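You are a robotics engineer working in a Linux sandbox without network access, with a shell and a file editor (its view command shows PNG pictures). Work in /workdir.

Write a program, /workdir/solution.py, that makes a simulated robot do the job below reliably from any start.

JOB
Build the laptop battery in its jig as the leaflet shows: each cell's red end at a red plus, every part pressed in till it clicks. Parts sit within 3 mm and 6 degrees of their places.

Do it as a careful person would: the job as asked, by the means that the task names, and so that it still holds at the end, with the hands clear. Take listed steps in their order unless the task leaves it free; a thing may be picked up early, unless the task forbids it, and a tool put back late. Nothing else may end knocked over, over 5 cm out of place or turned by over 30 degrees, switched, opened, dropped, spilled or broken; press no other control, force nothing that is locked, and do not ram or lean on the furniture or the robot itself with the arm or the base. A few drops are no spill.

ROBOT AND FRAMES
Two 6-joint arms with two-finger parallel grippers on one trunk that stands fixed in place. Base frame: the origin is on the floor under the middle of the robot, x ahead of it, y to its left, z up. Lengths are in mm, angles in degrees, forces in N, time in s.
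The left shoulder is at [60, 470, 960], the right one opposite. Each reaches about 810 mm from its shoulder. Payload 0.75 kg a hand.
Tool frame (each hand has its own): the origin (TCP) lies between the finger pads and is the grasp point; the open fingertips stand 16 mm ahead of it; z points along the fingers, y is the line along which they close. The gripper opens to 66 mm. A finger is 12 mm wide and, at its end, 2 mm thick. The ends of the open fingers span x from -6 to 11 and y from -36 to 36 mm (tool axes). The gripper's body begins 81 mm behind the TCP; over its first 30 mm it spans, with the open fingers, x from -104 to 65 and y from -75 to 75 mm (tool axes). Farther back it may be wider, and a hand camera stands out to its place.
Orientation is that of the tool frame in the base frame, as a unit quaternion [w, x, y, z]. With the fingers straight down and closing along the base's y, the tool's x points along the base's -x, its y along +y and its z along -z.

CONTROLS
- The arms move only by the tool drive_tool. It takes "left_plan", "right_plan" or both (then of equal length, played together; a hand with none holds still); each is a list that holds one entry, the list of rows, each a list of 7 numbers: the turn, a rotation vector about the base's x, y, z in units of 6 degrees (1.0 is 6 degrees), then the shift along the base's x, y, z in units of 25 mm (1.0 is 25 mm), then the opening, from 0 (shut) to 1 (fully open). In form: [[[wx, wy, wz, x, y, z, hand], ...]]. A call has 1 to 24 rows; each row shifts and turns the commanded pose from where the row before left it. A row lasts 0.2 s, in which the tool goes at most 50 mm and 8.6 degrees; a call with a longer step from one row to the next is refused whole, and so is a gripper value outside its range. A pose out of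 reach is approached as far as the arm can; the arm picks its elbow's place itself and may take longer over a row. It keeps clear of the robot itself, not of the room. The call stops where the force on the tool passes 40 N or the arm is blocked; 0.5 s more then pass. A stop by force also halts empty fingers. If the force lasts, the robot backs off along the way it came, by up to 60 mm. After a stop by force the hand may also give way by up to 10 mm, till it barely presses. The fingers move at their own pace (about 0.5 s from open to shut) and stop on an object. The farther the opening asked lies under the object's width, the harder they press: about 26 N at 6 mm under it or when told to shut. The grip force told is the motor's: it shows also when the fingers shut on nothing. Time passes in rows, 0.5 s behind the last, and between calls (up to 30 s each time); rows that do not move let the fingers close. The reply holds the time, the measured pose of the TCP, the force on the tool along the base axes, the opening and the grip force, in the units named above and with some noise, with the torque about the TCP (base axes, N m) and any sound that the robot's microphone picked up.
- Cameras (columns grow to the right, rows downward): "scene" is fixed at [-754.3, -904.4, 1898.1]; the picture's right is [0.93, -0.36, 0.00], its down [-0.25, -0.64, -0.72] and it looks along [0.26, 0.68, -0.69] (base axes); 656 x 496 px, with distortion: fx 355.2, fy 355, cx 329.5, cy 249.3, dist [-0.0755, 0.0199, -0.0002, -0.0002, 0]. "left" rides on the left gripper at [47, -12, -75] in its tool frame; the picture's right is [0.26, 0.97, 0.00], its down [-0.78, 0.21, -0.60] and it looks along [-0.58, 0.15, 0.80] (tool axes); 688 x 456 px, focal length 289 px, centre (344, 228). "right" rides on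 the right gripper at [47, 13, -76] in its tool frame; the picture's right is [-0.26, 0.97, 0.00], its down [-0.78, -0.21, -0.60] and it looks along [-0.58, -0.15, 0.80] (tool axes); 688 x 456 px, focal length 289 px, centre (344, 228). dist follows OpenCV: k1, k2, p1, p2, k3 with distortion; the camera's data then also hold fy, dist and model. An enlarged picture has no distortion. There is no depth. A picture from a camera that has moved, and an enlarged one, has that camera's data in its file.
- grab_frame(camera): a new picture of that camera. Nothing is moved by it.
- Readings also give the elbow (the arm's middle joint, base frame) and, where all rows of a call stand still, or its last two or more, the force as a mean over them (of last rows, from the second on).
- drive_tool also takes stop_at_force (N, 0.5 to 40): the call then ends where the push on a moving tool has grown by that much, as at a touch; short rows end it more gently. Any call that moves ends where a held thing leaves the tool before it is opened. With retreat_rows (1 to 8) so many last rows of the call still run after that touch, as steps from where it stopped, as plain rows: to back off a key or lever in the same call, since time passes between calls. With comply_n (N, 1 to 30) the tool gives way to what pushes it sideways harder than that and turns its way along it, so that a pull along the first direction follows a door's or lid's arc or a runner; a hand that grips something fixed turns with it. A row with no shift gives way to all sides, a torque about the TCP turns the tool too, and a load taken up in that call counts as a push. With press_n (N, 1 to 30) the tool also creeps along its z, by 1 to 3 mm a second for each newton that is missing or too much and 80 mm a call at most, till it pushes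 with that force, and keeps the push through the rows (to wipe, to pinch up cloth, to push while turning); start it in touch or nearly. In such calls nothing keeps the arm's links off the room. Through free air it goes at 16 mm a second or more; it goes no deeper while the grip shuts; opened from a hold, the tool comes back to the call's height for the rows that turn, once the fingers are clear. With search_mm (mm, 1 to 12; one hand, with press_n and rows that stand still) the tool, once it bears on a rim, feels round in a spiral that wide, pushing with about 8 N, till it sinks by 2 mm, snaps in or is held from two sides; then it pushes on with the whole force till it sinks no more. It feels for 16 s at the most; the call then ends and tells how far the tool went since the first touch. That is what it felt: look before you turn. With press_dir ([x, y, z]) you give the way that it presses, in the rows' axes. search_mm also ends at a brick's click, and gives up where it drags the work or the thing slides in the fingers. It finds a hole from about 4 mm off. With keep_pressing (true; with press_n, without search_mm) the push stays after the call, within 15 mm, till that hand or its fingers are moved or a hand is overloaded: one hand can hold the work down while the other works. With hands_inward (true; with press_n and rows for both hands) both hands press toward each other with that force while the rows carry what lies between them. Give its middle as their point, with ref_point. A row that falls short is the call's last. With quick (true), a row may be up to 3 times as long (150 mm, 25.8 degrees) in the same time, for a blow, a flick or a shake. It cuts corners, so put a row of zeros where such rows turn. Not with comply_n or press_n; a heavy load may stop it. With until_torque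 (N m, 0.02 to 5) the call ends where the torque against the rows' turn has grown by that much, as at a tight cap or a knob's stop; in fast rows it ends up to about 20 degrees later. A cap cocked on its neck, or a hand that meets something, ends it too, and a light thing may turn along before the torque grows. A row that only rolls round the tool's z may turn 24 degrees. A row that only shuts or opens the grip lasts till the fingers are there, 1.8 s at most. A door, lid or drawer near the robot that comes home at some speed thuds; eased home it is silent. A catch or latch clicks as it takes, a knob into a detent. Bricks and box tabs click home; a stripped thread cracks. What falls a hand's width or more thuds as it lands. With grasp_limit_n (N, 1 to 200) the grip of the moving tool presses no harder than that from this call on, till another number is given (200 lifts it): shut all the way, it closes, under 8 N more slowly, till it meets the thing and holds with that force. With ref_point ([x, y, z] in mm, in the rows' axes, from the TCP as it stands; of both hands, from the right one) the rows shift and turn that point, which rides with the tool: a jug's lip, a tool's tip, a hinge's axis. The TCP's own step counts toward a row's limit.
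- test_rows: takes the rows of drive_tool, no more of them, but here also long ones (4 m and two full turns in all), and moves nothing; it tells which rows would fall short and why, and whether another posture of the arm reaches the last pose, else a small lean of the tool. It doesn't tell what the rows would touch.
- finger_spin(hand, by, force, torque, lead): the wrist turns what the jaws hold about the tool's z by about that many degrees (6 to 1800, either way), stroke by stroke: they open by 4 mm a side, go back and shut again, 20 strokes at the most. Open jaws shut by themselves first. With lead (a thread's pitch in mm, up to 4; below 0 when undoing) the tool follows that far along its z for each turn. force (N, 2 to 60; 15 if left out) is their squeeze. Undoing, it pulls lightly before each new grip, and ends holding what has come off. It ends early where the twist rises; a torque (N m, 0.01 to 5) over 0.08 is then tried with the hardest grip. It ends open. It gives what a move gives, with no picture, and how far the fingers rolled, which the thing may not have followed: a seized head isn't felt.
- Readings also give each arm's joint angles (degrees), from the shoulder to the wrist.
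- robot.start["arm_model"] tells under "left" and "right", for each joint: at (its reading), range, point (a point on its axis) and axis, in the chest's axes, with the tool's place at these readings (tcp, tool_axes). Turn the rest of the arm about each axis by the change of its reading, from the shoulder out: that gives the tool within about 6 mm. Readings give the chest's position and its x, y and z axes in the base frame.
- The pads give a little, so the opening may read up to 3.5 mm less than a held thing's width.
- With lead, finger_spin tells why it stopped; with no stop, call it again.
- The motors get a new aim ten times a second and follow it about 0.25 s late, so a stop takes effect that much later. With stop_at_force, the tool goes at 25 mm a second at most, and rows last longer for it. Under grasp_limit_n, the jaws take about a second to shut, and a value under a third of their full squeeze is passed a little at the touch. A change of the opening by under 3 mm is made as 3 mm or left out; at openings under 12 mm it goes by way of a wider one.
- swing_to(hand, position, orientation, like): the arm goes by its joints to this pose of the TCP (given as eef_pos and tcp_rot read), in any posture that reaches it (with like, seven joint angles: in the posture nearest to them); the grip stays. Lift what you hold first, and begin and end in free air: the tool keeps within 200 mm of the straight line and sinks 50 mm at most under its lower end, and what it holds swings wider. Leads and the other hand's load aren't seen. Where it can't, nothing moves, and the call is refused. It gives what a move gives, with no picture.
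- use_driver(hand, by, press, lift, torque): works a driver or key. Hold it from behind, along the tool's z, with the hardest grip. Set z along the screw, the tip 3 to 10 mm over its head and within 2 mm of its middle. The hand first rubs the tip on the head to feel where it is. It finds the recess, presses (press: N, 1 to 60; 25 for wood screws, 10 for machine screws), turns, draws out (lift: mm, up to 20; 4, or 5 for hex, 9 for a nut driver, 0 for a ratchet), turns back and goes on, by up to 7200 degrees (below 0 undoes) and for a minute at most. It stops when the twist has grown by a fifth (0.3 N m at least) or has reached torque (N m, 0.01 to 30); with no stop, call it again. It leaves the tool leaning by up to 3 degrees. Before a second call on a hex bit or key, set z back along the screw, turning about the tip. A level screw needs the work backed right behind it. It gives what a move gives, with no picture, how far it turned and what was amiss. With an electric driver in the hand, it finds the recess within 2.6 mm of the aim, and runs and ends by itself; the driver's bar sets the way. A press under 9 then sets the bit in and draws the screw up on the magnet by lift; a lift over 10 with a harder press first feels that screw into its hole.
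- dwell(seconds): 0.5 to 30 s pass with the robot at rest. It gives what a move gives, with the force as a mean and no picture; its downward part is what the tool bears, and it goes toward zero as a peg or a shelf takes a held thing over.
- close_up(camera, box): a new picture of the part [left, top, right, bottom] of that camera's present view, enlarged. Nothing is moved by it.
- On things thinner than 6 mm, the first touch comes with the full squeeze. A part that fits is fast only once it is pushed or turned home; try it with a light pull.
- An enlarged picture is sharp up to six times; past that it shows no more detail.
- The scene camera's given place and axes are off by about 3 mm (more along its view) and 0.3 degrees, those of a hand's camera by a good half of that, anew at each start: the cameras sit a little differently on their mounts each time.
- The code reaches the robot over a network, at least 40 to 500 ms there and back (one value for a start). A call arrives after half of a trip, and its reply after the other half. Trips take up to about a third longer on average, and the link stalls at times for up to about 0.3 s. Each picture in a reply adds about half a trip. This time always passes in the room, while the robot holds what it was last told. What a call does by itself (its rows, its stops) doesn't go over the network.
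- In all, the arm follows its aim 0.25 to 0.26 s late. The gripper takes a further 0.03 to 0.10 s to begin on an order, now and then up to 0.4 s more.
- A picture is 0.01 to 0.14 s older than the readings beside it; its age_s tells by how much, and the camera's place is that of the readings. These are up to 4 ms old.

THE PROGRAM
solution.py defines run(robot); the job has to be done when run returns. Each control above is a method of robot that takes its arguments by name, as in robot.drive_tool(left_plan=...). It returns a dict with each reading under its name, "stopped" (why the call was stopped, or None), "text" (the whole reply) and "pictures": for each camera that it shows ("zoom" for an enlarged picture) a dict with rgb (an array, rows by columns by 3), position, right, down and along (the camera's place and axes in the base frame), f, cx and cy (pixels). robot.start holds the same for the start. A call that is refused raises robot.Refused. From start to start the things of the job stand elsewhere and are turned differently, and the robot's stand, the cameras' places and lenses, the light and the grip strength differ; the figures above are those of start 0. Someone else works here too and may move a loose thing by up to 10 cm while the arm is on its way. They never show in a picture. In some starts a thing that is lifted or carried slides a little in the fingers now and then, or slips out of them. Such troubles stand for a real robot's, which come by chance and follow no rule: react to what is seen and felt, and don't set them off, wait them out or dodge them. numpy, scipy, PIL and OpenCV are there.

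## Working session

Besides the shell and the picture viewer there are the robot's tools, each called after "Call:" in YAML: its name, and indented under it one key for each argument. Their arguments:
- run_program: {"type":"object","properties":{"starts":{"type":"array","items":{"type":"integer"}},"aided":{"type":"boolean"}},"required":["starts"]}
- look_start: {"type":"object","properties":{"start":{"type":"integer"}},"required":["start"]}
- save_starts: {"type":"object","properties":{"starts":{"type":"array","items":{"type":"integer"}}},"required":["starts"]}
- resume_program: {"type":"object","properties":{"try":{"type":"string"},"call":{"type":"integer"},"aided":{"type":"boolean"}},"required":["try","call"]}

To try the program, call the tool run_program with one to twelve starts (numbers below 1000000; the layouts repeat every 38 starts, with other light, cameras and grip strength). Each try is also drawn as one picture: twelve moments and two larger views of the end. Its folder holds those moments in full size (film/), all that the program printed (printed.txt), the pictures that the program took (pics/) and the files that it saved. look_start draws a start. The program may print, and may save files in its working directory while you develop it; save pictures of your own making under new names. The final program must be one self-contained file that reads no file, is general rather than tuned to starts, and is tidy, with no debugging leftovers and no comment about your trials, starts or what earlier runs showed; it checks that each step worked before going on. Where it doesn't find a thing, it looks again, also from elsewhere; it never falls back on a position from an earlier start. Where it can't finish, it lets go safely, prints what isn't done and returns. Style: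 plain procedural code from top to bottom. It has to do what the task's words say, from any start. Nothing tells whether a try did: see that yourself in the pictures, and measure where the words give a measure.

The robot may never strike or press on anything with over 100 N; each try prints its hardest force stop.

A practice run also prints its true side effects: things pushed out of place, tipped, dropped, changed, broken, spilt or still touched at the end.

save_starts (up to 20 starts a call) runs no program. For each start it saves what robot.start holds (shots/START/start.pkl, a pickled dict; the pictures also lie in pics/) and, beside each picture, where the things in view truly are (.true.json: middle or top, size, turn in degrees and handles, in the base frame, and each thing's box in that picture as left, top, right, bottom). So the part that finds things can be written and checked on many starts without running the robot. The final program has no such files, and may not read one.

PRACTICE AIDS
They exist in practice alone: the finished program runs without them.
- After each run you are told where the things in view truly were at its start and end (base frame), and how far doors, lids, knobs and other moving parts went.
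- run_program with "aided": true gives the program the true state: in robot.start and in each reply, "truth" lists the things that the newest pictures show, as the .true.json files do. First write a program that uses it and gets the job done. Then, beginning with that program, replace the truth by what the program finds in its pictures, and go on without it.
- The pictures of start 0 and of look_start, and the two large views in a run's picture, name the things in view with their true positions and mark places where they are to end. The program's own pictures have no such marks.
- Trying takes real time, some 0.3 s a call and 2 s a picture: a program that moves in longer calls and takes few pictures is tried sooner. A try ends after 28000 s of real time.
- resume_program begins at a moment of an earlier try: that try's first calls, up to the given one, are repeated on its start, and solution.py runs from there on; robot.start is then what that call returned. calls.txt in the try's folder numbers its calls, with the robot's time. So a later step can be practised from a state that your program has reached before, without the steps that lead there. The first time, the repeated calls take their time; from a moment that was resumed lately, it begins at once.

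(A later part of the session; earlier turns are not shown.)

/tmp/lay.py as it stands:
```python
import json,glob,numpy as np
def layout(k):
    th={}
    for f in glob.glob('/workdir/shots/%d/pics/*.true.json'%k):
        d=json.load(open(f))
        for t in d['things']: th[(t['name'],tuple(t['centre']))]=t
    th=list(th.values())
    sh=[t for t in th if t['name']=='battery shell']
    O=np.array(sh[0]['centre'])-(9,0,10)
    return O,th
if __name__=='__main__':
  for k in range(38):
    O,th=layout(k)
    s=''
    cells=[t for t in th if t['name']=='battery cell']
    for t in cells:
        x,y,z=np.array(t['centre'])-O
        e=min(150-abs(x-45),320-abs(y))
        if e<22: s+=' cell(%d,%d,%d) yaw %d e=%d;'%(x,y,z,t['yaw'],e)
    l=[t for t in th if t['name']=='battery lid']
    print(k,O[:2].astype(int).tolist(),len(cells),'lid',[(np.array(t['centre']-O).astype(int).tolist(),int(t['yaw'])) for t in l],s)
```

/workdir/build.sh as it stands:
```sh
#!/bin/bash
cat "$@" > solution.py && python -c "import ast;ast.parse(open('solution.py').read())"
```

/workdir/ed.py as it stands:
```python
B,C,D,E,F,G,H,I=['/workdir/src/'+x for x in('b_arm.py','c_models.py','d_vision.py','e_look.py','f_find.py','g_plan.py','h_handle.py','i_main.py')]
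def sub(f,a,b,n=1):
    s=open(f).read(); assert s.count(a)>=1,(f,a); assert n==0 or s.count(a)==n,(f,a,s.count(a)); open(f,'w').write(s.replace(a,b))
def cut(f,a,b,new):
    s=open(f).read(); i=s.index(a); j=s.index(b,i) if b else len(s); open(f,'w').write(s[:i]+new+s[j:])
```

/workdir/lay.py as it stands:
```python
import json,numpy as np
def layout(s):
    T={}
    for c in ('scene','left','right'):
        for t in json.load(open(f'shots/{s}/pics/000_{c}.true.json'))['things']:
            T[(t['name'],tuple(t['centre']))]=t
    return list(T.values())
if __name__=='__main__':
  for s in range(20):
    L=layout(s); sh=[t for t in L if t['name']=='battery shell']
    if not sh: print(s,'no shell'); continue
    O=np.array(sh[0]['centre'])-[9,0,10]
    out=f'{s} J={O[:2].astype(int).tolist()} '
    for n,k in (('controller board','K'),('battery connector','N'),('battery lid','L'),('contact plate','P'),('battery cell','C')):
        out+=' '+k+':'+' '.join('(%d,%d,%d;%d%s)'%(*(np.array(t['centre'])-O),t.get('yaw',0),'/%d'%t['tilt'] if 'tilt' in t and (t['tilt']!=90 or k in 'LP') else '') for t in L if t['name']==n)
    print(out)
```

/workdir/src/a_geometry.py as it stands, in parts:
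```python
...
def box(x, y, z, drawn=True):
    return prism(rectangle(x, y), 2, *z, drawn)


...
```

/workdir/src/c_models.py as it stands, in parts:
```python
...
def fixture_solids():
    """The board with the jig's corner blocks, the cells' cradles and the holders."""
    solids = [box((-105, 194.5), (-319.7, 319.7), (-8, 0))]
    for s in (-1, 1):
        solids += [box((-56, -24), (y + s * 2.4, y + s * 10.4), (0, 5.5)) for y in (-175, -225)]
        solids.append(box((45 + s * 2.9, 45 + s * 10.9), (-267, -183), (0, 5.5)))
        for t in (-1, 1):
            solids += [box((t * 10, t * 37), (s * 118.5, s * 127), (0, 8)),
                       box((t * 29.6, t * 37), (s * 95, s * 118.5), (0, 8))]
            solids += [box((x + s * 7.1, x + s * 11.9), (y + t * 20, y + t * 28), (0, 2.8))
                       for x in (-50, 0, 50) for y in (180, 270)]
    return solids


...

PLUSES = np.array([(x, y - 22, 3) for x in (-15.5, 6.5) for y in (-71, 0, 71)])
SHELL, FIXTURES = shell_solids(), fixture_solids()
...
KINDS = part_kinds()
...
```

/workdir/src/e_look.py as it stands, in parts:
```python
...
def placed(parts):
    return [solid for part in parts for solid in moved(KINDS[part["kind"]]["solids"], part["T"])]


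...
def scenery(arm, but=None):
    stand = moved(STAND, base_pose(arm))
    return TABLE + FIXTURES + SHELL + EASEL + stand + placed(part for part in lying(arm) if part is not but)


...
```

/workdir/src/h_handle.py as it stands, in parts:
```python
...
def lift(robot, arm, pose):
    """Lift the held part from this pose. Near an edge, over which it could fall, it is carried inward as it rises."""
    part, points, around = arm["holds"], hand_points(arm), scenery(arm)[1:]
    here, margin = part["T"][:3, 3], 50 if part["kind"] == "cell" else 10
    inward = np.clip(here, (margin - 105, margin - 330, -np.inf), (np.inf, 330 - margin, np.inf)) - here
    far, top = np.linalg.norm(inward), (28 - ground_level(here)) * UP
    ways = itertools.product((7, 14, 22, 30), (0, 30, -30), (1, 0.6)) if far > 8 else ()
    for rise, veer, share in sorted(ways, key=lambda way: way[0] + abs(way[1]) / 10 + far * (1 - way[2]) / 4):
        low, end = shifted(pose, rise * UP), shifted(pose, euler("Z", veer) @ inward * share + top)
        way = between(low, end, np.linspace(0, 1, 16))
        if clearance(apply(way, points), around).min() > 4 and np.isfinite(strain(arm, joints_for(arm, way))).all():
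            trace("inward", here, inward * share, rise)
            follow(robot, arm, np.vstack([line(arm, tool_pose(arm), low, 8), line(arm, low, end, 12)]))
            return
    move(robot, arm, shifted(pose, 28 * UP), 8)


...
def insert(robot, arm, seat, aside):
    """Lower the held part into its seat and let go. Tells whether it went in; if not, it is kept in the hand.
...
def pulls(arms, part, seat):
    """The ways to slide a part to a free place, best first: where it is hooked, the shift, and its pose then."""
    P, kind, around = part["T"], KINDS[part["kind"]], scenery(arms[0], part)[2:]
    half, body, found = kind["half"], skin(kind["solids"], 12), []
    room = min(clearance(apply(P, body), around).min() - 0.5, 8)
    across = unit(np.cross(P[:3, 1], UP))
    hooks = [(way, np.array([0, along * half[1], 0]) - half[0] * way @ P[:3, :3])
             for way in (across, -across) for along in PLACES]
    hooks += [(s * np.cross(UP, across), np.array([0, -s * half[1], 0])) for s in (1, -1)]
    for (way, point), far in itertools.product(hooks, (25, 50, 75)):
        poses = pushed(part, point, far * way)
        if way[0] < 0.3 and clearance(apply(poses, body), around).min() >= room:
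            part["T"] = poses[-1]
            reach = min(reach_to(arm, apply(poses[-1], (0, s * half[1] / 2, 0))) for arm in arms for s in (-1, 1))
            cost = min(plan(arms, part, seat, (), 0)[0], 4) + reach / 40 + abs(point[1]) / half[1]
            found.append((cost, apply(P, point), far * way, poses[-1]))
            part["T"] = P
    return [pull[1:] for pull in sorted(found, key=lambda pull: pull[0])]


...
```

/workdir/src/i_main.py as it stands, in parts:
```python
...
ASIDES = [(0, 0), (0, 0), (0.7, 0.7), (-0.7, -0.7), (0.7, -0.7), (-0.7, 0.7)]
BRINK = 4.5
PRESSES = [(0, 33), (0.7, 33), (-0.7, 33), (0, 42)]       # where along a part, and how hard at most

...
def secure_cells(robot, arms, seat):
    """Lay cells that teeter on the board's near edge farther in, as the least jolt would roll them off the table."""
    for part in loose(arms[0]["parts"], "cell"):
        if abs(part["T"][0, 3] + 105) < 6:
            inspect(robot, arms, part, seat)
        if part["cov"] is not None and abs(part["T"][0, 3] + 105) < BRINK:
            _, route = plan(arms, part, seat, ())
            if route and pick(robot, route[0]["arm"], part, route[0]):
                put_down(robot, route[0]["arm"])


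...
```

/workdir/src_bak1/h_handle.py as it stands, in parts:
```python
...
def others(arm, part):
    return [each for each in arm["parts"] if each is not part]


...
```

Call:
run_program:
  starts: [1014,64,102,1016,66,36]
  aided: true

```text
start 1014: the program ran to its end; ended at 1561 s after 688 calls; force stops 0; side effects: none; picture: runs/064_start1014/film.png
truly, at the start (base frame, mm): controller board middle [513.0, -258.0, 750.0], turned -147.0 degrees; battery connector middle [324.0, -331.0, 745.0], turned -27.0 degrees; contact plate middle [378.0, -153.0, 757.0], turned -90.0 degrees; contact plate middle [378.0, -203.0, 757.0], turned -90.0 degrees; battery cell middle [336.0, 243.0, 757.0], turned 15.0 degrees; battery cell middle [418.0, 292.0, 757.0], turned 90.0 degrees; battery cell middle [497.0, 302.0, 757.0], turned 18.0 degrees; battery cell middle [326.0, 139.0, 757.0], turned 35.0 degrees; battery cell middle [418.0, 202.0, 757.0], turned -90.0 degrees; battery cell middle [468.0, 202.0, 757.0], turned -90.0 degrees; battery lid middle [622.0, -60.0, 754.0], turned -60.0 degrees; battery shell middle [427.0, 22.0, 758.0], turned -90.0 degrees; battery parts board middle [463.0, 22.0, 748.0], turned -90.0 degrees
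truly, at the end (base frame, mm): battery connector middle [456.0, 22.0, 760.0], turned -90.0 degrees; battery lid middle [419.0, 22.0, 767.0], turned -90.0 degrees; yellow plug middle [612.0, -677.0, 745.0], turned -90.0 degrees
The battery is built.

start 64: the program ran to its end; ended at 1467 s after 728 calls; force stops 0; side effects: none; picture: runs/064_start64/film.png
truly, at the start (base frame, mm): controller board middle [513.0, -258.0, 750.0], turned -147.0 degrees; battery connector middle [324.0, -331.0, 745.0], turned -27.0 degrees; contact plate middle [378.0, -153.0, 757.0], turned -90.0 degrees; contact plate middle [378.0, -203.0, 757.0], turned -90.0 degrees; battery cell middle [336.0, 243.0, 757.0], turned 15.0 degrees; battery cell middle [418.0, 292.0, 757.0], turned 90.0 degrees; battery cell middle [497.0, 302.0, 757.0], turned 18.0 degrees; battery cell middle [326.0, 139.0, 757.0], turned 35.0 degrees; battery cell middle [418.0, 202.0, 757.0], turned -90.0 degrees; battery cell middle [468.0, 202.0, 757.0], turned -90.0 degrees; battery lid middle [622.0, -60.0, 754.0], turned -60.0 degrees; battery shell middle [427.0, 22.0, 758.0], turned -90.0 degrees; battery parts board middle [463.0, 22.0, 748.0], turned -90.0 degrees
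truly, at the end (base frame, mm): battery connector middle [456.0, 22.0, 760.0], turned -90.0 degrees; battery lid middle [419.0, 22.0, 767.0], turned -90.0 degrees
The battery is built.

start 102: the program ran to its end; ended at 1708 s after 722 calls; force stops 0; side effects: none; picture: runs/064_start102/film.png
truly, at the start (base frame, mm): controller board middle [513.0, -258.0, 750.0], turned -147.0 degrees; battery connector middle [324.0, -331.0, 745.0], turned -27.0 degrees; contact plate middle [378.0, -153.0, 757.0], turned -90.0 degrees; contact plate middle [378.0, -203.0, 757.0], turned -90.0 degrees; battery cell middle [336.0, 243.0, 757.0], turned 15.0 degrees; battery cell middle [418.0, 292.0, 757.0], turned 90.0 degrees; battery cell middle [497.0, 302.0, 757.0], turned 18.0 degrees; battery cell middle [326.0, 139.0, 757.0], turned 35.0 degrees; battery cell middle [418.0, 202.0, 757.0], turned -90.0 degrees; battery cell middle [468.0, 202.0, 757.0], turned -90.0 degrees; battery lid middle [622.0, -60.0, 754.0], turned -60.0 degrees; battery shell middle [427.0, 22.0, 758.0], turned -90.0 degrees; battery parts board middle [463.0, 22.0, 748.0], turned -90.0 degrees
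truly, at the end (base frame, mm): battery cell middle [403.0, -49.0, 760.0], turned -90.0 degrees; battery cell middle [403.0, 22.0, 760.0], turned -90.0 degrees; battery cell middle [403.0, 93.0, 760.0], turned -90.0 degrees; battery cell middle [425.0, 22.0, 760.0], turned -90.0 degrees; battery cell middle [425.0, 93.0, 760.0], turned -90.0 degrees; battery lid middle [709.0, 34.0, 747.0], turned -90.0 degrees; yellow plug middle [612.0, -677.0, 745.0], turned -90.0 degrees
Not done: lid

start 1016: the program ran to its end; ended at 1625 s after 830 calls; force stops 0; side effects: none; picture: runs/064_start1016/film.png
truly, at the start (base frame, mm): controller board middle [344.0, -20.0, 750.0], turned 111.0 degrees; battery connector middle [346.0, -262.0, 749.0], turned -151.0 degrees; contact plate middle [378.0, -103.0, 757.0], turned -90.0 degrees; contact plate middle [378.0, -153.0, 757.0], turned -90.0 degrees; battery cell middle [314.0, 326.0, 757.0], turned 100.0 degrees; battery cell middle [418.0, 342.0, 757.0], turned 90.0 degrees; battery cell middle [468.0, 342.0, 757.0], turned -90.0 degrees; battery cell middle [343.0, 136.0, 757.0], turned 18.0 degrees; battery cell middle [390.0, 245.0, 757.0], turned 81.0 degrees; battery cell middle [508.0, 224.0, 757.0], turned 38.0 degrees; battery lid middle [548.0, -25.0, 755.0], turned 102.0 degrees; battery shell middle [427.0, 72.0, 758.0], turned -90.0 degrees; battery parts board middle [463.0, 72.0, 748.0], turned -90.0 degrees
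truly, at the end (base frame, mm): battery connector middle [456.0, 71.0, 760.0], turned 90.0 degrees; battery lid middle [419.0, 71.0, 767.0], turned -90.0 degrees; yellow plug middle [612.0, -627.0, 745.0], turned -90.0 degrees
The battery is built.

start 66: the program ran to its end; ended at 1593 s after 847 calls; force stops 0; side effects: none; picture: runs/064_start66/film.png
truly, at the start (base frame, mm): controller board middle [344.0, -20.0, 750.0], turned 111.0 degrees; battery connector middle [346.0, -262.0, 749.0], turned -151.0 degrees; contact plate middle [378.0, -103.0, 757.0], turned -90.0 degrees; contact plate middle [378.0, -153.0, 757.0], turned -90.0 degrees; battery cell middle [314.0, 326.0, 757.0], turned 100.0 degrees; battery cell middle [418.0, 342.0, 757.0], turned 90.0 degrees; battery cell middle [468.0, 342.0, 757.0], turned -90.0 degrees; battery cell middle [343.0, 136.0, 757.0], turned 18.0 degrees; battery cell middle [390.0, 245.0, 757.0], turned 81.0 degrees; battery cell middle [508.0, 224.0, 757.0], turned 38.0 degrees; battery lid middle [548.0, -25.0, 755.0], turned 102.0 degrees; battery shell middle [427.0, 72.0, 758.0], turned -90.0 degrees; battery parts board middle [463.0, 72.0, 748.0], turned -90.0 degrees
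truly, at the end (base frame, mm): battery connector middle [455.0, 72.0, 760.0], turned 90.0 degrees; battery lid middle [418.0, 72.0, 767.0], turned -90.0 degrees; yellow plug middle [612.0, -627.0, 745.0], turned -90.0 degrees
The battery is built.

start 36: the program ran to its end; ended at 1596 s after 851 calls; force stops 0; side effects: none; picture: runs/064_start36/film.png
truly, at the start (base frame, mm): controller board middle [407.0, -160.0, 750.0], turned 104.0 degrees; battery connector middle [422.0, -383.0, 753.0], turned -125.0 degrees; contact plate middle [428.0, -253.0, 757.0], turned -90.0 degrees; contact plate middle [428.0, -303.0, 757.0], turned -90.0 degrees; battery cell middle [391.0, 241.0, 757.0], turned -30.0 degrees; battery cell middle [468.0, 192.0, 757.0], turned 90.0 degrees; battery cell middle [534.0, 254.0, 755.0], turned 113.0 degrees; battery cell middle [366.0, 167.0, 757.0], turned 66.0 degrees; battery cell middle [452.0, 90.0, 758.0], turned -113.0 degrees; battery cell middle [563.0, 88.0, 757.0], turned -104.0 degrees; battery lid middle [617.0, -184.0, 755.0], turned -98.0 degrees; battery shell middle [477.0, -78.0, 758.0], turned -90.0 degrees; battery parts board middle [513.0, -78.0, 748.0], turned -90.0 degrees
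truly, at the end (base frame, mm): controller board middle [491.0, -77.0, 760.0], turned 90.0 degrees; contact plate middle [464.0, -42.0, 760.0], turned 90.0 degrees; battery cell middle [453.0, -77.0, 760.0], turned -90.0 degrees; battery cell middle [453.0, -6.0, 760.0], turned -90.0 degrees; battery cell middle [475.0, -77.0, 760.0], turned -90.0 degrees; battery cell middle [475.0, -6.0, 760.0], turned -90.0 degrees; battery lid middle [469.0, -77.0, 767.0], turned -90.0 degrees
The battery is built.
```

```bash
cd /workdir && for s in 1014 64 102; do echo == $s; awk '/========= cell \[-15.5 +71/{f=1} f' runs/064_start$s/trace.txt | grep -E "seen lid|draw.*True|drawn|touch|GONE|held|pick|!!|missed|put down|spot lid" | cut -c1-200 | head -24; done; for s in 1016 66 36; do echo == $s; awk '/PLAN controller/{exit} 1' runs/064_start$s/trace.txt | grep -E "seen cell|PLAN|held|pick|!!|missed|put down|MOVED" | tail -n +7| cut -c1-200 | head -24; done
```

```text
== 1014
608    seen lid share 1.00 seen 323 sur 0.0 paint 0.88/0.91 [  -6.      1.98 -149.2   203.77  -81.38    6.25] true [204, -82, 6] -60.0/5
611    seen lid share 0.95 seen 616 sur 0.2 paint 0.92/0.97 [  1.16   4.42  30.49 204.18 -81.61   5.45] true [204, -82, 6] -60.0/5
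627      touch [ 275.04 -202.25   -1.14] tip [ 274.87 -202.52   -1.61] F [-13.3  -3.9   4.5]
627 draw [ 263.39 -182.42    0.86] [-37.99  64.67   0.  ] True
630 drawn [166.19 -16.94   5.45] [ 234.96 -125.25    3.02] [ 229.46 -124.65   -1.14] [-10.43  -9.6    6.12]
638    seen lid share 1.00 seen 270 sur 3.2 paint 0.88/0.91 [ -0.16   0.19  31.49 164.98 -15.84   6.57] true [165, -16, 7] -59.0/0
640    seen lid share 0.99 seen 602 sur 0.0 paint 0.91/0.94 [  0.03  -0.19  31.56 165.   -15.78   6.46] true [165, -16, 7] -59.0/0
645    pick share 0.99 seen 233 sur 1.4 paint 0.78/0.59 [165.16 -15.71   7.09] true [165, -16, 7] -59.0/0
656    held first_grasp share 0.98 seen 253 sur 0.4 paint 0.74/0.48 w 55.6 d [-0.15  0.14  0.14] [ 0.27  0.09 -0.47] at [163.37 -15.43  33.13] true [164, -16, 33] -59.0/0
659    held first_grasp share 1.00 seen 253 sur 0.4 paint 0.70/0.43 w 55.6 d [-0.18  0.13  0.11] [ 0.23  0.09 -0.46] at [-0.23  0.45 41.41] true [0, 0, 41] -90.0/1
676    held grasp share 0.96 seen 252 sur 0.8 paint 0.60/0.40 w 55.6 d [-0.19  0.48  0.11] [ 0.36  0.12 -0.57] at [ 0.68 -0.17 20.34] true [1, -1, 20] -90.0/0
680   !! ['heard: snap'] None left [ 0.42 29.34 18.5 ] [ 3.1 -1.7 17.5]
686    seen lid share 0.98 seen 277 sur 0.4 paint 0.80/0.66 [ 0.02  0.13  0.21  0.42 -0.11 18.57] true [1, 0, 19] -90.0/0
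== 64
627    seen lid share 1.00 seen 320 sur 0.1 paint 0.88/0.88 [  -6.41    2.07 -149.27  203.87  -81.56    5.52] true [204, -82, 6] -60.0/5
630    seen lid share 1.00 seen 619 sur 0.0 paint 0.90/0.94 [  1.36   4.62  30.53 203.98 -81.54   5.27] true [204, -82, 6] -60.0/5
643      touch [ 274.89 -202.12   -1.82] tip [ 274.02 -201.88   -1.85] F [-12.9  -2.9   3.6]
643 draw [ 263.23 -182.29    0.18] [-38.02  64.65   0.  ] True
646 drawn [165.96 -16.89   5.27] [ 227.72 -121.74   -3.47] [ 229.27 -124.54   -1.82] [-11.5   -9.11   4.62]
654    seen lid share 0.97 seen 264 sur 0.0 paint 0.81/0.71 [  1.72   7.27  15.54 195.57  -0.06   6.54] true [196, 0, 6] -75.0/8
657    seen lid share 0.93 seen 579 sur 0.3 paint 0.90/0.94 [  1.32   6.58  15.24 196.14  -0.05   5.76] true [196, 0, 6] -75.0/8
661    pick share 0.99 seen 425 sur 3.1 paint 0.58/1.00 [196.07  -0.1    6.21] true [196, 0, 6] -75.0/8
672    held first_grasp share 0.93 seen 502 sur 0.7 paint 0.05/0.94 w 55.4 d [ 0.05 -0.15 -0.15] [-0.83  0.25  0.03] at [193.39   0.3   31.27] true [194, 0, 31] -75.0/8
675    held first_grasp share 0.88 seen 503 sur 0.8 paint 0.08/0.75 w 55.4 d [ 0.05  0.04 -0.17] [-0.74  0.26  0.12] at [ 0.23  0.78 41.95] true [1, 1, 42] -90.0/1
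692    held grasp share 0.87 seen 504 sur 0.1 paint 0.00/0.75 w 55.4 d [ 0.03  0.06 -0.1 ] [-0.78  0.21  0.17] at [ 0.29 -0.96 20.29] true [1, -1, 20] -90.0/1
704    seen lid share 0.99 seen 275 sur 2.8 paint 0.59/0.56 [-0.05  0.22  0.02  0.55 -0.6  19.55] true [1, -1, 20] -90.0/0
714      touch [ 5.47 -0.45 26.9 ] tip [ 5.5  -0.48 27.59] F [ 0.2 -1.1  4.2]
720   !! ['heard: snap'] None left [ 5.79  0.16 25.89] [-3.4  2.1 19.9]
725    seen lid share 0.96 seen 250 sur 0.6 paint 0.73/0.50 [ 0.11  0.06  0.09  0.36 -0.28 19.09] true [1, 0, 19] -90.0/0
== 102
649    seen lid share 0.99 seen 320 sur 0.6 paint 0.88/0.91 [  -6.68    1.99 -149.27  203.79  -81.68    5.53] true [204, -82, 6] -60.0/5
652    seen lid share 1.00 seen 616 sur 0.1 paint 0.92/0.97 [  1.39   4.57  30.52 203.99 -81.72   4.96] true [204, -82, 6] -60.0/5
668      touch [ 274.87 -202.32   -2.16] tip [ 274.91 -202.48   -1.44] F [-12.2  -4.9   4.8]
668 draw [ 263.22 -182.49   -0.16] [-38.    64.66   0.  ] True
671 drawn [165.99 -17.06   4.96] [ 231.62 -122.19   -0.71] [ 229.27 -124.73   -2.16] [ 0.09 -2.2   3.29]
679    seen lid share 0.91 seen 182 sur 0.1 paint 0.76/0.59 [  1.71   5.62   6.74 222.4    0.11   2.73] true [222, 1, 3] -84.0/7
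682    seen lid share 0.93 seen 523 sur 1.0 paint 0.89/0.91 [  0.83   5.75   6.11 221.69   1.6    3.54] true [222, 1, 3] -84.0/7
704      touch [ 235.97 -132.92    0.94] tip [ 235.57 -133.19    0.5 ] F [-11.1  -6.    5.4]
704 draw [ 234.04 -114.72    1.23] [-5.28 49.72  0.  ] True
707 drawn [216.41  51.32   3.54] [229.32 -73.26  -0.16] [229.64 -73.26   0.94] [-12.83 -10.94   4.43]
715    seen lid share 0.99 seen 213 sur 0.0 paint 0.81/0.71 [  1.08  -0.87   0.82 290.04  11.24  -0.43] true [291, 12, -1] -90.0/0
717    seen lid share 0.99 seen 489 sur 0.7 paint 0.87/1.00 [ -0.01  -0.52   0.15 290.53  12.1   -1.36] true [291, 12, -1] -90.0/0
719    seen lid share 0.95 seen 811 sur 0.5 paint 0.89/1.00 [ -0.4   -0.45  -0.02 290.87  11.64  -2.54] true [291, 12, -1] -90.0/0
== 1016
44    seen cell share 0.96 seen 98 sur 0.1 paint 0.77/1.00 [   0.1    -1.23 -170.36 -104.15  253.53    7.15] true [-104, 254, 9] 100.0/0
46    seen cell share 0.93 seen 205 sur 0.5 paint 0.85/1.00 [  -0.02    0.18 -170.42 -104.04  253.63    8.44] true [-104, 254, 9] 100.0/0
46 PLAN cell [-104.04  253.63    8.44] 1.4 l w18 tip[0, 0, -1] a[0.0, -0.0, -1.0]
50    pick share 0.95 seen 118 sur 1.3 paint 0.91/1.00 [-103.99  253.42    8.71] true [-104, 254, 9] 100.0/0
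62                  MOVED 154.8 [-104.0, 254.0, 9.0] 99.0 0
63                  MOVED 157.3 [-57.0, 255.0, 36.0] 100.0 1
64    held first_grasp share 0.90 seen 155 sur 0.3 paint 0.88/0.88 w 17.0 d [-0.   -0.27 -0.41] [-0.01  0.12  0.17] at [-56.36 254.5   36.05] true [-57, 255, 36] 100.0/1
65                  MOVED 163.7 [53.0, 234.0, 62.0] -151.0 4
66                  MOVED 167.7 [101.0, 239.0, 37.0] -90.0 2
67                  MOVED 170.2 [101.0, 238.0, 11.0] -90.0 1
67 put down [101.08 243.08  25.37] [100.12 243.79  24.81]
68                  MOVED 171.6 [101.0, 239.0, 9.0] -90.0 0
== 66
47    seen cell share 0.98 seen 98 sur 0.1 paint 0.74/1.00 [   0.04   -0.63 -170.31 -104.21  253.45    7.38] true [-104, 254, 9] 100.0/0
49    seen cell share 0.96 seen 205 sur 0.6 paint 0.85/1.00 [  -0.05    0.48 -170.35 -104.11  253.57    8.8 ] true [-104, 254, 9] 100.0/0
49 PLAN cell [-104.11  253.57    8.8 ] 1.4 l w18 tip[0, 0, -1] a[0.0, -0.0, -1.0]
53    pick share 0.96 seen 114 sur 0.8 paint 0.90/0.97 [-103.98  253.29    8.88] true [-104, 254, 9] 100.0/0
65                  MOVED 159.7 [-75.0, 64.0, 9.0] 19.0 0
66                  MOVED 162.1 [-57.0, 254.0, 36.0] 100.0 1
67    held first_grasp share 0.96 seen 146 sur 0.2 paint 0.88/0.85 w 17.3 d [-0.    0.05 -0.19] [ 0.26  0.11 -0.04] at [-56.41 252.97  35.81] true [-57, 254, 36] 100.0/1
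68                  MOVED 168.2 [53.0, 235.0, 62.0] -151.0 3
69                  MOVED 172.2 [103.0, 239.0, 38.0] -90.0 1
70                  MOVED 174.7 [99.0, 240.0, 10.0] -90.0 1
70 put down [ 99.25 244.04  23.93] [100.11 243.45  24.61]
71                  MOVED 176.3 [99.0, 240.0, 9.0] -90.0 0
== 36
50    seen cell share 0.98 seen 95 sur 0.8 paint 0.79/1.00 [  -0.06   -0.4   155.83 -102.28  244.55    7.13] true [-102, 245, 9] 66.0/0
52    seen cell share 0.92 seen 202 sur 0.6 paint 0.80/1.00 [  -0.2    -1.03  155.59 -102.51  244.55    8.64] true [-102, 245, 9] 66.0/0
52 PLAN cell [-102.51  244.55    8.64] 1.7 l w18 tip[0, 6, -1] a[0.0, -0.3, -1.0]
56    pick share 0.93 seen 101 sur 0.3 paint 0.85/1.00 [-102.28  244.36    8.47] true [-102, 245, 9] 66.0/0
63                  MOVED 181.1 [-55.0, 245.0, 37.0] 66.0 0
64    held first_grasp share 0.98 seen 115 sur 0.6 paint 0.82/0.86 w 17.1 d [ 0.06  0.24 -0.21] [-0.22  0.17  0.34] at [-55.49 244.66  35.53] true [-55, 245, 37] 66.0/0
65                  MOVED 187.1 [-70.0, 114.0, 58.0] -140.0 16
66                  MOVED 190.1 [-69.0, 78.0, 37.0] -89.0 1
67                  MOVED 192.6 [-71.0, 78.0, 11.0] -90.0 1
67 put down [-70.91  92.34  23.93] [-69.83  93.18  24.04]
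68                  MOVED 194.0 [-71.0, 78.0, 9.0] -90.0 0
```

```bash
cd /workdir && cp src_bak8/h_handle.py src/h_handle.py && PYTHONPATH=/workdir python - <<'EOF'
from ed import *
sub(H,'''    P, kind, around = part["T"], KINDS[part["kind"]], scenery(arms[0], part)[2:]
''','''    P, kind, around = part["T"], KINDS[part["kind"]], FIXTURES[1:] + SHELL + placed(others(arms[0], part))
''')
import sys; sys.path.insert(0,'/tmp')
from lay import *
for k in range(38):
    O,th=layout(k)
    print(k,[((np.array(t['centre'])-O).astype(int).tolist(),t['size'],t['yaw']) for t in th if 'leaflet' in t['name']],end='; ')
EOF
time python /tmp/dr3.py 0 "[6,10,26,29]" "range(1,4)"; time python /tmp/dr3.py 0 "[26]" "range(4,12)"
```

```text
0 []; 1 []; 2 [([402, 7, 125], [420.0, 193.0, 265.0], -91.0)]; 3 []; 4 []; 5 []; 6 []; 7 []; 8 []; 9 []; 10 []; 11 []; 12 []; 13 []; 14 [([359, -74, 125], [420.0, 193.0, 265.0], -94.0)]; 15 []; 16 []; 17 []; 18 []; 19 []; 20 []; 21 [([341, -3, 125], [420.0, 193.0, 265.0], -83.0)]; 22 []; 23 []; 24 []; 25 []; 26 []; 27 []; 28 []; 29 []; 30 []; 31 []; 32 [([375, -68, 125], [420.0, 193.0, 265.0], -78.0)]; 33 []; 34 [([380, -18, 125], [420.0, 193.0, 265.0], -92.0)]; 35 []; 36 []; 37 []; 12 fails 0 draws 12
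6 1 1 2.0 1 [[155, 57]]
6 2 1 1.1 1 [[187, 52]]
6 3 1 2.2 1 [[155, 57]]
10 1 1 0.4 1 [[164, -94]]
10 2 1 0.4 1 [[164, -94]]
10 3 1 0.4 1 [[164, -94]]
26 1 1 5.5 1 [[180, -100]]
26 2 1 5.6 1 [[180, -100]]
26 3 1 5.6 1 [[180, -100]]
29 1 1 1.1 1 [[155, -28]]
29 2 1 1.1 1 [[155, -28]]
29 3 1 1.2 1 [[155, -28]]
8 fails 0 draws 6
26 4 1 5.5 1 [[180, -100]]
26 5 1 5.6 1 [[180, -100]]
26 8 1 5.5 1 [[180, -100]]
26 9 1 5.4 1 [[180, -100]]
26 10 1 5.4 1 [[180, -100]]
26 11 1 5.7 1 [[180, -100]]
real	1m46.817s
user	3m23.790s
sys	0m4.765s

real	0m53.246s
user	1m42.214s
sys	0m2.268s
```

```bash
cd /workdir && PYTHONPATH=/workdir python - <<'EOF'
from ed import *
sub(I,'BRINK = 4.5\n','')
sub(I,'''abs(part["T"][0, 3] + 105) < 6''','''abs(part["T"][0, 3] - NEAR_EDGE) < 6''')
sub(I,'''abs(part["T"][0, 3] + 105) < BRINK''','''abs(part["T"][0, 3] - NEAR_EDGE) < 2.5''')
sub(H,'''(margin - 105, margin - 330, -np.inf)''','''(NEAR_EDGE + margin, margin - 330, -np.inf)''')
sub(C,'''box((-105, 194.5)''','''box((NEAR_EDGE, 194.5)''')
sub(C,'''PLUSES = np.array''','''NEAR_EDGE = -105.0                                        # of the board
PLUSES = np.array''')
EOF
./build.sh src/*.py xc.py
```

```text
(no output)
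```

Call:
run_program:
  starts: [1014,64,102,140,48,67]
  aided: true

```text
start 1014: the program ran to its end; ended at 1838 s after 793 calls; force stops 0; side effects: none; picture: runs/065_start1014/film.png
truly, at the start (base frame, mm): controller board middle [513.0, -258.0, 750.0], turned -147.0 degrees; battery connector middle [324.0, -331.0, 745.0], turned -27.0 degrees; contact plate middle [378.0, -153.0, 757.0], turned -90.0 degrees; contact plate middle [378.0, -203.0, 757.0], turned -90.0 degrees; battery cell middle [336.0, 243.0, 757.0], turned 15.0 degrees; battery cell middle [418.0, 292.0, 757.0], turned 90.0 degrees; battery cell middle [497.0, 302.0, 757.0], turned 18.0 degrees; battery cell middle [326.0, 139.0, 757.0], turned 35.0 degrees; battery cell middle [418.0, 202.0, 757.0], turned -90.0 degrees; battery cell middle [468.0, 202.0, 757.0], turned -90.0 degrees; battery lid middle [622.0, -60.0, 754.0], turned -60.0 degrees; battery shell middle [427.0, 22.0, 758.0], turned -90.0 degrees; battery parts board middle [463.0, 22.0, 748.0], turned -90.0 degrees
truly, at the end (base frame, mm): battery connector middle [456.0, 22.0, 760.0], turned -90.0 degrees; battery lid middle [419.0, 22.0, 767.0], turned -90.0 degrees; yellow plug middle [612.0, -677.0, 745.0], turned -90.0 degrees
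The battery is built.

start 64: the program ran to its end; ended at 1673 s after 806 calls; force stops 0; side effects: none; picture: runs/065_start64/film.png
truly, at the start (base frame, mm): controller board middle [513.0, -258.0, 750.0], turned -147.0 degrees; battery connector middle [324.0, -331.0, 745.0], turned -27.0 degrees; contact plate middle [378.0, -153.0, 757.0], turned -90.0 degrees; contact plate middle [378.0, -203.0, 757.0], turned -90.0 degrees; battery cell middle [336.0, 243.0, 757.0], turned 15.0 degrees; battery cell middle [418.0, 292.0, 757.0], turned 90.0 degrees; battery cell middle [497.0, 302.0, 757.0], turned 18.0 degrees; battery cell middle [326.0, 139.0, 757.0], turned 35.0 degrees; battery cell middle [418.0, 202.0, 757.0], turned -90.0 degrees; battery cell middle [468.0, 202.0, 757.0], turned -90.0 degrees; battery lid middle [622.0, -60.0, 754.0], turned -60.0 degrees; battery shell middle [427.0, 22.0, 758.0], turned -90.0 degrees; battery parts board middle [463.0, 22.0, 748.0], turned -90.0 degrees
truly, at the end (base frame, mm): battery connector middle [456.0, 22.0, 760.0], turned -90.0 degrees; battery lid middle [419.0, 22.0, 767.0], turned -90.0 degrees; yellow plug middle [612.0, -677.0, 745.0], turned -90.0 degrees
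The battery is built.

start 102: the program ran to its end; ended at 1910 s after 808 calls; force stops 0; side effects: none; picture: runs/065_start102/film.png
truly, at the start (base frame, mm): controller board middle [513.0, -258.0, 750.0], turned -147.0 degrees; battery connector middle [324.0, -331.0, 745.0], turned -27.0 degrees; contact plate middle [378.0, -153.0, 757.0], turned -90.0 degrees; contact plate middle [378.0, -203.0, 757.0], turned -90.0 degrees; battery cell middle [336.0, 243.0, 757.0], turned 15.0 degrees; battery cell middle [418.0, 292.0, 757.0], turned 90.0 degrees; battery cell middle [497.0, 302.0, 757.0], turned 18.0 degrees; battery cell middle [326.0, 139.0, 757.0], turned 35.0 degrees; battery cell middle [418.0, 202.0, 757.0], turned -90.0 degrees; battery cell middle [468.0, 202.0, 757.0], turned -90.0 degrees; battery lid middle [622.0, -60.0, 754.0], turned -60.0 degrees; battery shell middle [427.0, 22.0, 758.0], turned -90.0 degrees; battery parts board middle [463.0, 22.0, 748.0], turned -90.0 degrees
truly, at the end (base frame, mm): battery connector middle [455.0, 22.0, 760.0], turned -90.0 degrees; battery lid middle [418.0, 22.0, 767.0], turned -90.0 degrees; yellow plug middle [612.0, -677.0, 745.0], turned -90.0 degrees
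The battery is built.

start 140: the program ran to its end; ended at 1815 s after 814 calls; force stops 0; side effects: none; picture: runs/065_start140/film.png
truly, at the start (base frame, mm): controller board middle [513.0, -258.0, 750.0], turned -147.0 degrees; battery connector middle [324.0, -331.0, 745.0], turned -27.0 degrees; contact plate middle [378.0, -153.0, 757.0], turned -90.0 degrees; contact plate middle [378.0, -203.0, 757.0], turned -90.0 degrees; battery cell middle [336.0, 243.0, 757.0], turned 15.0 degrees; battery cell middle [418.0, 292.0, 757.0], turned 90.0 degrees; battery cell middle [497.0, 302.0, 757.0], turned 18.0 degrees; battery cell middle [326.0, 139.0, 757.0], turned 35.0 degrees; battery cell middle [418.0, 202.0, 757.0], turned -90.0 degrees; battery cell middle [468.0, 202.0, 757.0], turned -90.0 degrees; battery lid middle [622.0, -60.0, 754.0], turned -60.0 degrees; battery shell middle [427.0, 22.0, 758.0], turned -90.0 degrees; battery parts board middle [463.0, 22.0, 748.0], turned -90.0 degrees
truly, at the end (base frame, mm): battery connector middle [456.0, 22.0, 760.0], turned -89.0 degrees; battery lid middle [419.0, 22.0, 767.0], turned -90.0 degrees; yellow plug middle [612.0, -677.0, 745.0], turned -90.0 degrees
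The battery is built.

start 48: the program ran to its end; ended at 1814 s after 833 calls; force stops 1, the hardest at 1176 N; side effects: none; picture: runs/065_start48/film.png
truly, at the start (base frame, mm): controller board middle [307.0, -472.0, 747.0], turned 70.0 degrees; battery connector middle [327.0, -64.0, 753.0], turned -171.0 degrees; contact plate middle [378.0, -303.0, 757.0], turned -90.0 degrees; contact plate middle [378.0, -353.0, 757.0], turned -90.0 degrees; battery cell middle [368.0, 142.0, 757.0], turned -90.0 degrees; battery cell middle [418.0, 142.0, 757.0], turned 90.0 degrees; battery cell middle [468.0, 142.0, 757.0], turned -90.0 degrees; battery cell middle [327.0, 54.0, 757.0], turned -40.0 degrees; battery cell middle [418.0, 52.0, 757.0], turned -90.0 degrees; battery cell middle [529.0, -21.0, 757.0], turned -65.0 degrees; battery lid middle [620.0, -184.0, 754.0], turned 126.0 degrees; battery shell middle [427.0, -128.0, 758.0], turned -90.0 degrees; battery parts board middle [463.0, -128.0, 748.0], turned -90.0 degrees
truly, at the end (base frame, mm): controller board middle [440.0, -128.0, 760.0], turned -90.0 degrees; contact plate middle [413.0, -93.0, 760.0], turned -90.0 degrees; battery cell middle [402.0, -57.0, 760.0], turned -90.0 degrees; battery cell middle [424.0, -57.0, 760.0], turned -90.0 degrees; battery lid middle [418.0, -128.0, 767.0], turned -90.0 degrees; battery shell middle [427.0, -128.0, 758.0], turned -90.0 degrees
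The battery is built.

start 67: the program ran to its end; ended at 1619 s after 801 calls; force stops 0; side effects: none; picture: runs/065_start67/film.png
truly, at the start (base frame, mm): controller board middle [531.0, -329.0, 750.0], turned 96.0 degrees; contact plate middle [378.0, -303.0, 757.0], turned -90.0 degrees; contact plate middle [378.0, -353.0, 757.0], turned -90.0 degrees; battery cell middle [370.0, 201.0, 755.0], turned -95.0 degrees; battery cell middle [431.0, 235.0, 749.0], turned 53.0 degrees; battery cell middle [468.0, 142.0, 757.0], turned -90.0 degrees; battery cell middle [368.0, 52.0, 757.0], turned 90.0 degrees; battery cell middle [418.0, 52.0, 757.0], turned -90.0 degrees; battery cell middle [528.0, 35.0, 757.0], turned -163.0 degrees; battery lid middle [625.0, -169.0, 753.0], turned 85.0 degrees; battery shell middle [427.0, -128.0, 758.0], turned -90.0 degrees; battery parts board middle [463.0, -128.0, 748.0], turned -90.0 degrees
truly, at the end (base frame, mm): controller board middle [441.0, -129.0, 760.0], turned 90.0 degrees; contact plate middle [414.0, -93.0, 760.0], turned -90.0 degrees; battery cell middle [403.0, -129.0, 760.0], turned -90.0 degrees; battery cell middle [403.0, -58.0, 760.0], turned -90.0 degrees; battery cell middle [425.0, -129.0, 760.0], turned -90.0 degrees; battery cell middle [425.0, -58.0, 760.0], turned -90.0 degrees; battery lid middle [419.0, -129.0, 767.0], turned -90.0 degrees; battery shell middle [428.0, -129.0, 758.0], turned -90.0 degrees
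The battery is built.
```

```bash
cd /workdir && grep -nE "!!.*(force|stop|block)" runs/065_start48/trace.txt | cut -c1-300; n=$(grep -nE "!!.*(force|stop|block)" runs/065_start48/trace.txt | head -1 | cut -d: -f1); sed -n "$((n-22)),$((n+14))p" runs/065_start48/trace.txt | grep -v "PLAN lid" | cut -c1-220;  for s in 1014 64 102 140; do echo == $s; awk '/========= cell \[-15.5 +71/{f=1} f' runs/065_start$s/trace.txt | grep -E "draw.*True|drawn|GONE|pick|missed|put down|spot lid" | cut -c1-200 | head -14; done
```

```text
174:230   !! [] stopped in row 1 (right hand): the force on the tool passed its limit at 1176 N (the readings are from after the stop); the commanded pose is now the measured one right [  80.6  -195.92  311.54] [ 1.01 -3.17 12.29]
207    held grasp share 0.98 seen 43 sur 0.2 paint 0.80/0.77 w 9.9 d [-0.57 -0.95 -0.27] [-0.59 -0.12  0.05] at [36.68  0.42 11.51] true [36, 1, 13] -90.0/3
207 in 0.22399285335470626
208   !! ['heard: snap'] None right [36.74 10.35 16.61] [2.1 1.7 5.6]
208      push 5.0 tip [36.74 10.35 16.61] F [2.1 1.7 5.6]
209      push 9.5 tip [36.91  9.9  16.16] F [3.9 3.3 9.7]
210      push 14.0 tip [37.03  9.92 16.07] F [ 7.4  6.8 14.4]
216        look r [ 41.  47.  61.   4.  71. -42.] share 0.80 seen 957 sur 0.9 [-0.03 -0.03 -0.06 -0.13 -0.   -0.14] 
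216    seen connector share 1.00 seen 36 sur 0.3 paint 0.79/0.86 [  -0.01    0.23 -179.93   36.8    -0.14   11.72] true [36, 0, 12] -90.0/0
216 off 0.22282776298513873 True True 0
216 ========= connector [36.7  0.  11.5] cpu 34 t 500.9
218        look r [ 32.  33.  91.   0.  72. -50.] share 0.85 seen 1627 sur 1.2 [ 0.   -0.07  0.04  0.02  0.1   0.24] 
218    seen plate share 0.96 seen 129 sur 1.0 paint 0.78/1.00 [  -2.29    2.21   89.98  -39.95 -175.66    8.42] true [-40, -175, 9] -90.0/0
218 evidence inf
220        look r [  6.  35.  98.  33.  73. -52.] share 0.87 seen 854 sur 1.2 [-0.06 -0.05  0.   -0.07 -0.31 -0.29] 
220    seen plate share 0.91 seen 186 sur 0.7 paint 0.89/1.00 [  -0.61    0.69   89.88  -39.84 -175.26    9.39] true [-40, -175, 9] -90.0/0
220 evidence inf
220 off 144.22829951427227 False False 0
220 PLAN plate [ -39.84 -175.26    9.39] 0.1 r w4 tip[0, 0, 1] a[0.0, -0.0, -1.0]
224        look r [ 27.  19. 118.   2.  44.  25.] share 0.89 seen 792 sur 2.7 [ 0.06  0.04  0.11 -0.7   0.06  0.27] 
224    pick share 0.87 seen 148 sur 0.2 paint 0.73/0.95 [ -39.79 -175.2     9.29] true [-40, -175, 9] -90.0/0
228        settle [ 0.04 -0.12 -0.07 -0.71 -0.19 -0.99]
230                  MOVED 532.9 [-91.0, 181.0, 9.0] -40.0 0
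230   !! [] stopped in row 1 (right hand): the force on the tool passed its limit at 1176 N (the readings are from after the stop); the commanded pose is now the measured one right [  80.6  -195.92  311.54] [ 1.01 -3.17 
230 missed 0.0
236        look r [ 25.  17. 116.   4.  46.  21.] share 0.88 seen 811 sur 2.3 [ 0.05  0.05 -0.06  0.19 -0.08 -0.03] 
236    seen plate share 0.37 seen 38 sur 0.2 paint 0.21/1.00 [  75.01   68.12  -75.2   -35.01 -175.85    0.86] true [-40, -225, 9] -90.0/0
238        look r [ 11.  19. 115.  22.  56.  97.] share 0.87 seen 292 sur 1.2 [ 0.06 -0.02  0.01 -0.09  0.31  0.41] 
238    seen plate share 0.35 seen 192 sur 6.3 paint -0.20/1.00 [  -0.87    1.46   89.94  -44.56 -175.42    7.87] true [-40, -225, 9] -90.0/0
238        spot plate [  25.63 -212.28    6.  ] share 0.62 seen 64 sur 0.1 paint 0.77/0.91 [  26.49 -215.39    1.51]
238        spot plate [  29.73 -212.07    6.  ] share 0.72 seen 233 sur 1.2 paint 0.89/1.00 [  25.33 -212.75    6.88]
240        look r [  5.  20. 115.  21.  57.  92.] share 0.94 seen 254 sur 0.5 [-0.01 -0.01 -0.   -0.06 -0.15 -0.06] 
240    seen plate share 0.83 seen 84 sur 2.3 paint 0.76/1.00 [   0.83   -0.74   89.44  -39.45 -225.13    8.76] true [-40, -225, 9] -90.0/0
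240 evidence inf
242        look r [ 17.  14. 121.   4.  44.  34.] share 0.88 seen 531 sur 1.5 [ 0.05  0.08 -0.05  0.15 -0.19  0.19] 
242    seen plate share 0.89 seen 208 sur 0.4 paint 0.82/1.00 [   0.3     0.38   90.05  -39.43 -225.39    9.61] true [-40, -225, 9] -90.0/0
242 evidence inf
242 off 193.1099929446019 False False 0
== 1014
661 draw [186.84   3.04   8.49] [-64.67 -37.98   0.  ] True
664 drawn [ 180.31 -100.01    5.16] [127.84 -29.56   4.53] [127.34 -31.9    6.49] [12.08 -8.42 -6.62]
685 draw [159.86 -51.48   5.94] [-20.4  -45.65   0.  ] True
688 drawn [ 177.39 -129.47    5.8 ] [142.88 -89.65  12.27] [140.85 -91.91   7.35] [ 7.83  9.31 -0.82]
698    pick share 1.00 seen 252 sur 1.7 paint 0.80/0.66 [ 178.09 -137.58    7.45] true [178, -138, 7] -11.0/0
== 64
668 draw [186.72   3.09   8.66] [-64.67 -37.98   0.  ] True
671 drawn [180.18 -99.95   5.07] [126.05 -32.42   5.37] [127.22 -31.85   6.66] [11.56 -8.43 -6.48]
695 draw [162.66 -55.13   6.26] [-19.66 -45.97   0.  ] True
698 drawn [ 181.46 -132.83    6.21] [145.79 -92.94  12.05] [144.32 -95.87   7.35] [ 8.53  8.7  -0.7 ]
708    pick share 1.00 seen 249 sur 1.4 paint 0.80/0.66 [ 177.62 -139.53    6.83] true [178, -140, 7] -10.0/0
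== 102
652 draw [186.37   2.71   9.23] [-64.63 -38.04   0.  ] True
655 drawn [ 179.93 -100.33    5.44] [127.01 -33.82   4.94] [126.91 -32.29   7.23] [12.15 -8.91 -6.56]
676 draw [155.07 -54.15   6.42] [-20.6  -45.56   0.  ] True
679 drawn [ 172.26 -132.22    6.29] [135.69 -92.62  11.97] [135.89 -94.5    7.35] [ 8.92  8.36 -1.31]
689    pick share 1.00 seen 250 sur 0.4 paint 0.79/0.62 [ 170.28 -142.07    6.58] true [171, -142, 7] -14.0/0
== 140
696 draw [186.71   3.11   8.42] [-64.67 -37.99   0.  ] True
699 drawn [180.2  -99.94   4.9 ] [127.78 -31.07   6.14] [127.21 -31.85   6.42] [12.28 -8.87 -6.86]
720 draw [164.54 -52.14   6.12] [-28.61 -69.33   0.  ] True
723 drawn [ 179.66 -145.7     6.03] [ 138.41 -112.89   12.68] [ 137.18 -116.22    7.35] [6.95 8.31 0.08]
733    pick share 1.00 seen 275 sur 0.3 paint 0.64/0.62 [ 168.33 -161.92    6.62] true [168, -162, 7] -13.0/0
```

```bash
cd /workdir && sed -n 221,232p runs/065_start48/calls.txt; cat > solution.py <<'EOF'
def show(r,robot):
    t=robot.grab_frame(camera='right').get('truth',[])
    print(r['time_s'],r['right_eef_pos'],r['right_width'],r['right_contact_force'],r.get('stopped'),[(x['centre'],x['yaw'],x.get('tilt')) for x in t if x['name'] in('contact plate','battery parts board')])
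def run(robot):
    show(robot.start,robot)
    show(robot.dwell(seconds=0.5),robot)
    show(robot.drive_tool(right_plan=[[[0,0,0,0,0,0,0]]*4]),robot)
EOF
```

```text
221 521.9 s drive_tool
222 524.7 s drive_tool
223 525.0 s grab_frame
224 527.2 s drive_tool
225 528.3 s swing_to
226 529.4 s swing_to
227 530.8 s dwell
228 531.8 s swing_to
229 532.9 s drive_tool
230 534.9 s drive_tool
231 540.5 s drive_tool
232 543.2 s drive_tool
```

Call:
resume_program:
  try: "065_start48"
  call: 229
  aided: true

```text
start 48: the program ran to its end; ended at 538 s after 5 calls; force stops 0; side effects: pack plate0 is still touched; picture: runs/066_start48/film.png
truly, at the start (base frame, mm): controller board middle [307.0, -472.0, 747.0], turned 70.0 degrees; battery connector middle [327.0, -64.0, 753.0], turned -171.0 degrees; contact plate middle [378.0, -303.0, 757.0], turned -90.0 degrees; contact plate middle [378.0, -353.0, 757.0], turned -90.0 degrees; battery cell middle [368.0, 142.0, 757.0], turned -90.0 degrees; battery cell middle [418.0, 142.0, 757.0], turned 90.0 degrees; battery cell middle [468.0, 142.0, 757.0], turned -90.0 degrees; battery cell middle [327.0, 54.0, 757.0], turned -40.0 degrees; battery cell middle [418.0, 52.0, 757.0], turned -90.0 degrees; battery cell middle [529.0, -21.0, 757.0], turned -65.0 degrees; battery lid middle [620.0, -184.0, 754.0], turned 126.0 degrees; battery shell middle [427.0, -128.0, 758.0], turned -90.0 degrees; battery parts board middle [463.0, -128.0, 748.0], turned -90.0 degrees
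truly, at the end (base frame, mm): controller board middle [440.0, -128.0, 760.0], turned -90.0 degrees; battery connector middle [455.0, -128.0, 760.0], turned -90.0 degrees; contact plate middle [378.0, -303.0, 757.0], turned -90.0 degrees; contact plate middle [378.0, -353.0, 757.0], turned -90.0 degrees; battery cell middle [368.0, 142.0, 757.0], turned -90.0 degrees; battery cell middle [418.0, 142.0, 757.0], turned 90.0 degrees; battery cell middle [468.0, 142.0, 757.0], turned -90.0 degrees; battery cell middle [327.0, 54.0, 757.0], turned -40.0 degrees; battery cell middle [418.0, 52.0, 757.0], turned -90.0 degrees; battery cell middle [529.0, -21.0, 757.0], turned -65.0 degrees; battery lid middle [620.0, -184.0, 754.0], turned 126.0 degrees; battery shell middle [427.0, -128.0, 758.0], turned -90.0 degrees; battery parts board middle [463.0, -128.0, 748.0], turned -90.0 degrees
533.1 [380.7, -304.1, 775.2] 3.0 [3.2, 3.0, 2.7] None [([378.0, -303.0, 757.0], -90.0, 1), ([378.0, -353.0, 757.0], -90.0, 0), ([463.0, -128.0, 748.0], -90.0, 0)]
535.0 [380.7, -304.1, 775.2] 3.0 [3.2, 2.5, 3.5] None [([378.0, -303.0, 757.0], -90.0, 1), ([378.0, -353.0, 757.0], -90.0, 0), ([463.0, -128.0, 748.0], -90.0, 0)]
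537.1 [380.7, -304.1, 775.2] 3.0 [3.2, 2.5, 4.1] None [([378.0, -303.0, 757.0], -90.0, 0), ([378.0, -353.0, 757.0], -90.0, 0), ([463.0, -128.0, 748.0], -90.0, 0)]
```

```bash
cd /workdir && cat > solution.py <<'EOF'
import numpy as np
def run(robot):
    rng=np.random.default_rng(0); at=np.zeros(6); F=[]
    def rows(ws): return [[[0,0,0,0,0,0,w/66] for w in ws]]
    for i in range(500):
        r=robot.drive_tool(right_plan=rows([0,0]))
        F.append(np.r_[r['right_eef_pos'],r['right_contact_force'],r['right_width']])
        if r['stopped'] or abs(r['right_width']-3)>1:
            print(i,at.round(2),r['stopped'],r['right_eef_pos'],r['right_width']); 
            if abs(r['right_width']-3)>1: break
        robot.drive_tool(right_plan=rows([16]))
        to=rng.uniform(-1,1,6)*(0.5,0.5,1.5,4,3,3); d=(to-at)/(6,6,6,25,25,25); at=to
        robot.drive_tool(right_plan=[[[*d.tolist(),16/66]]])
    F=np.array(F); print(len(F),F.min(0),F.max(0),F.std(0).round(1))
EOF
```

```text
(no output)
```

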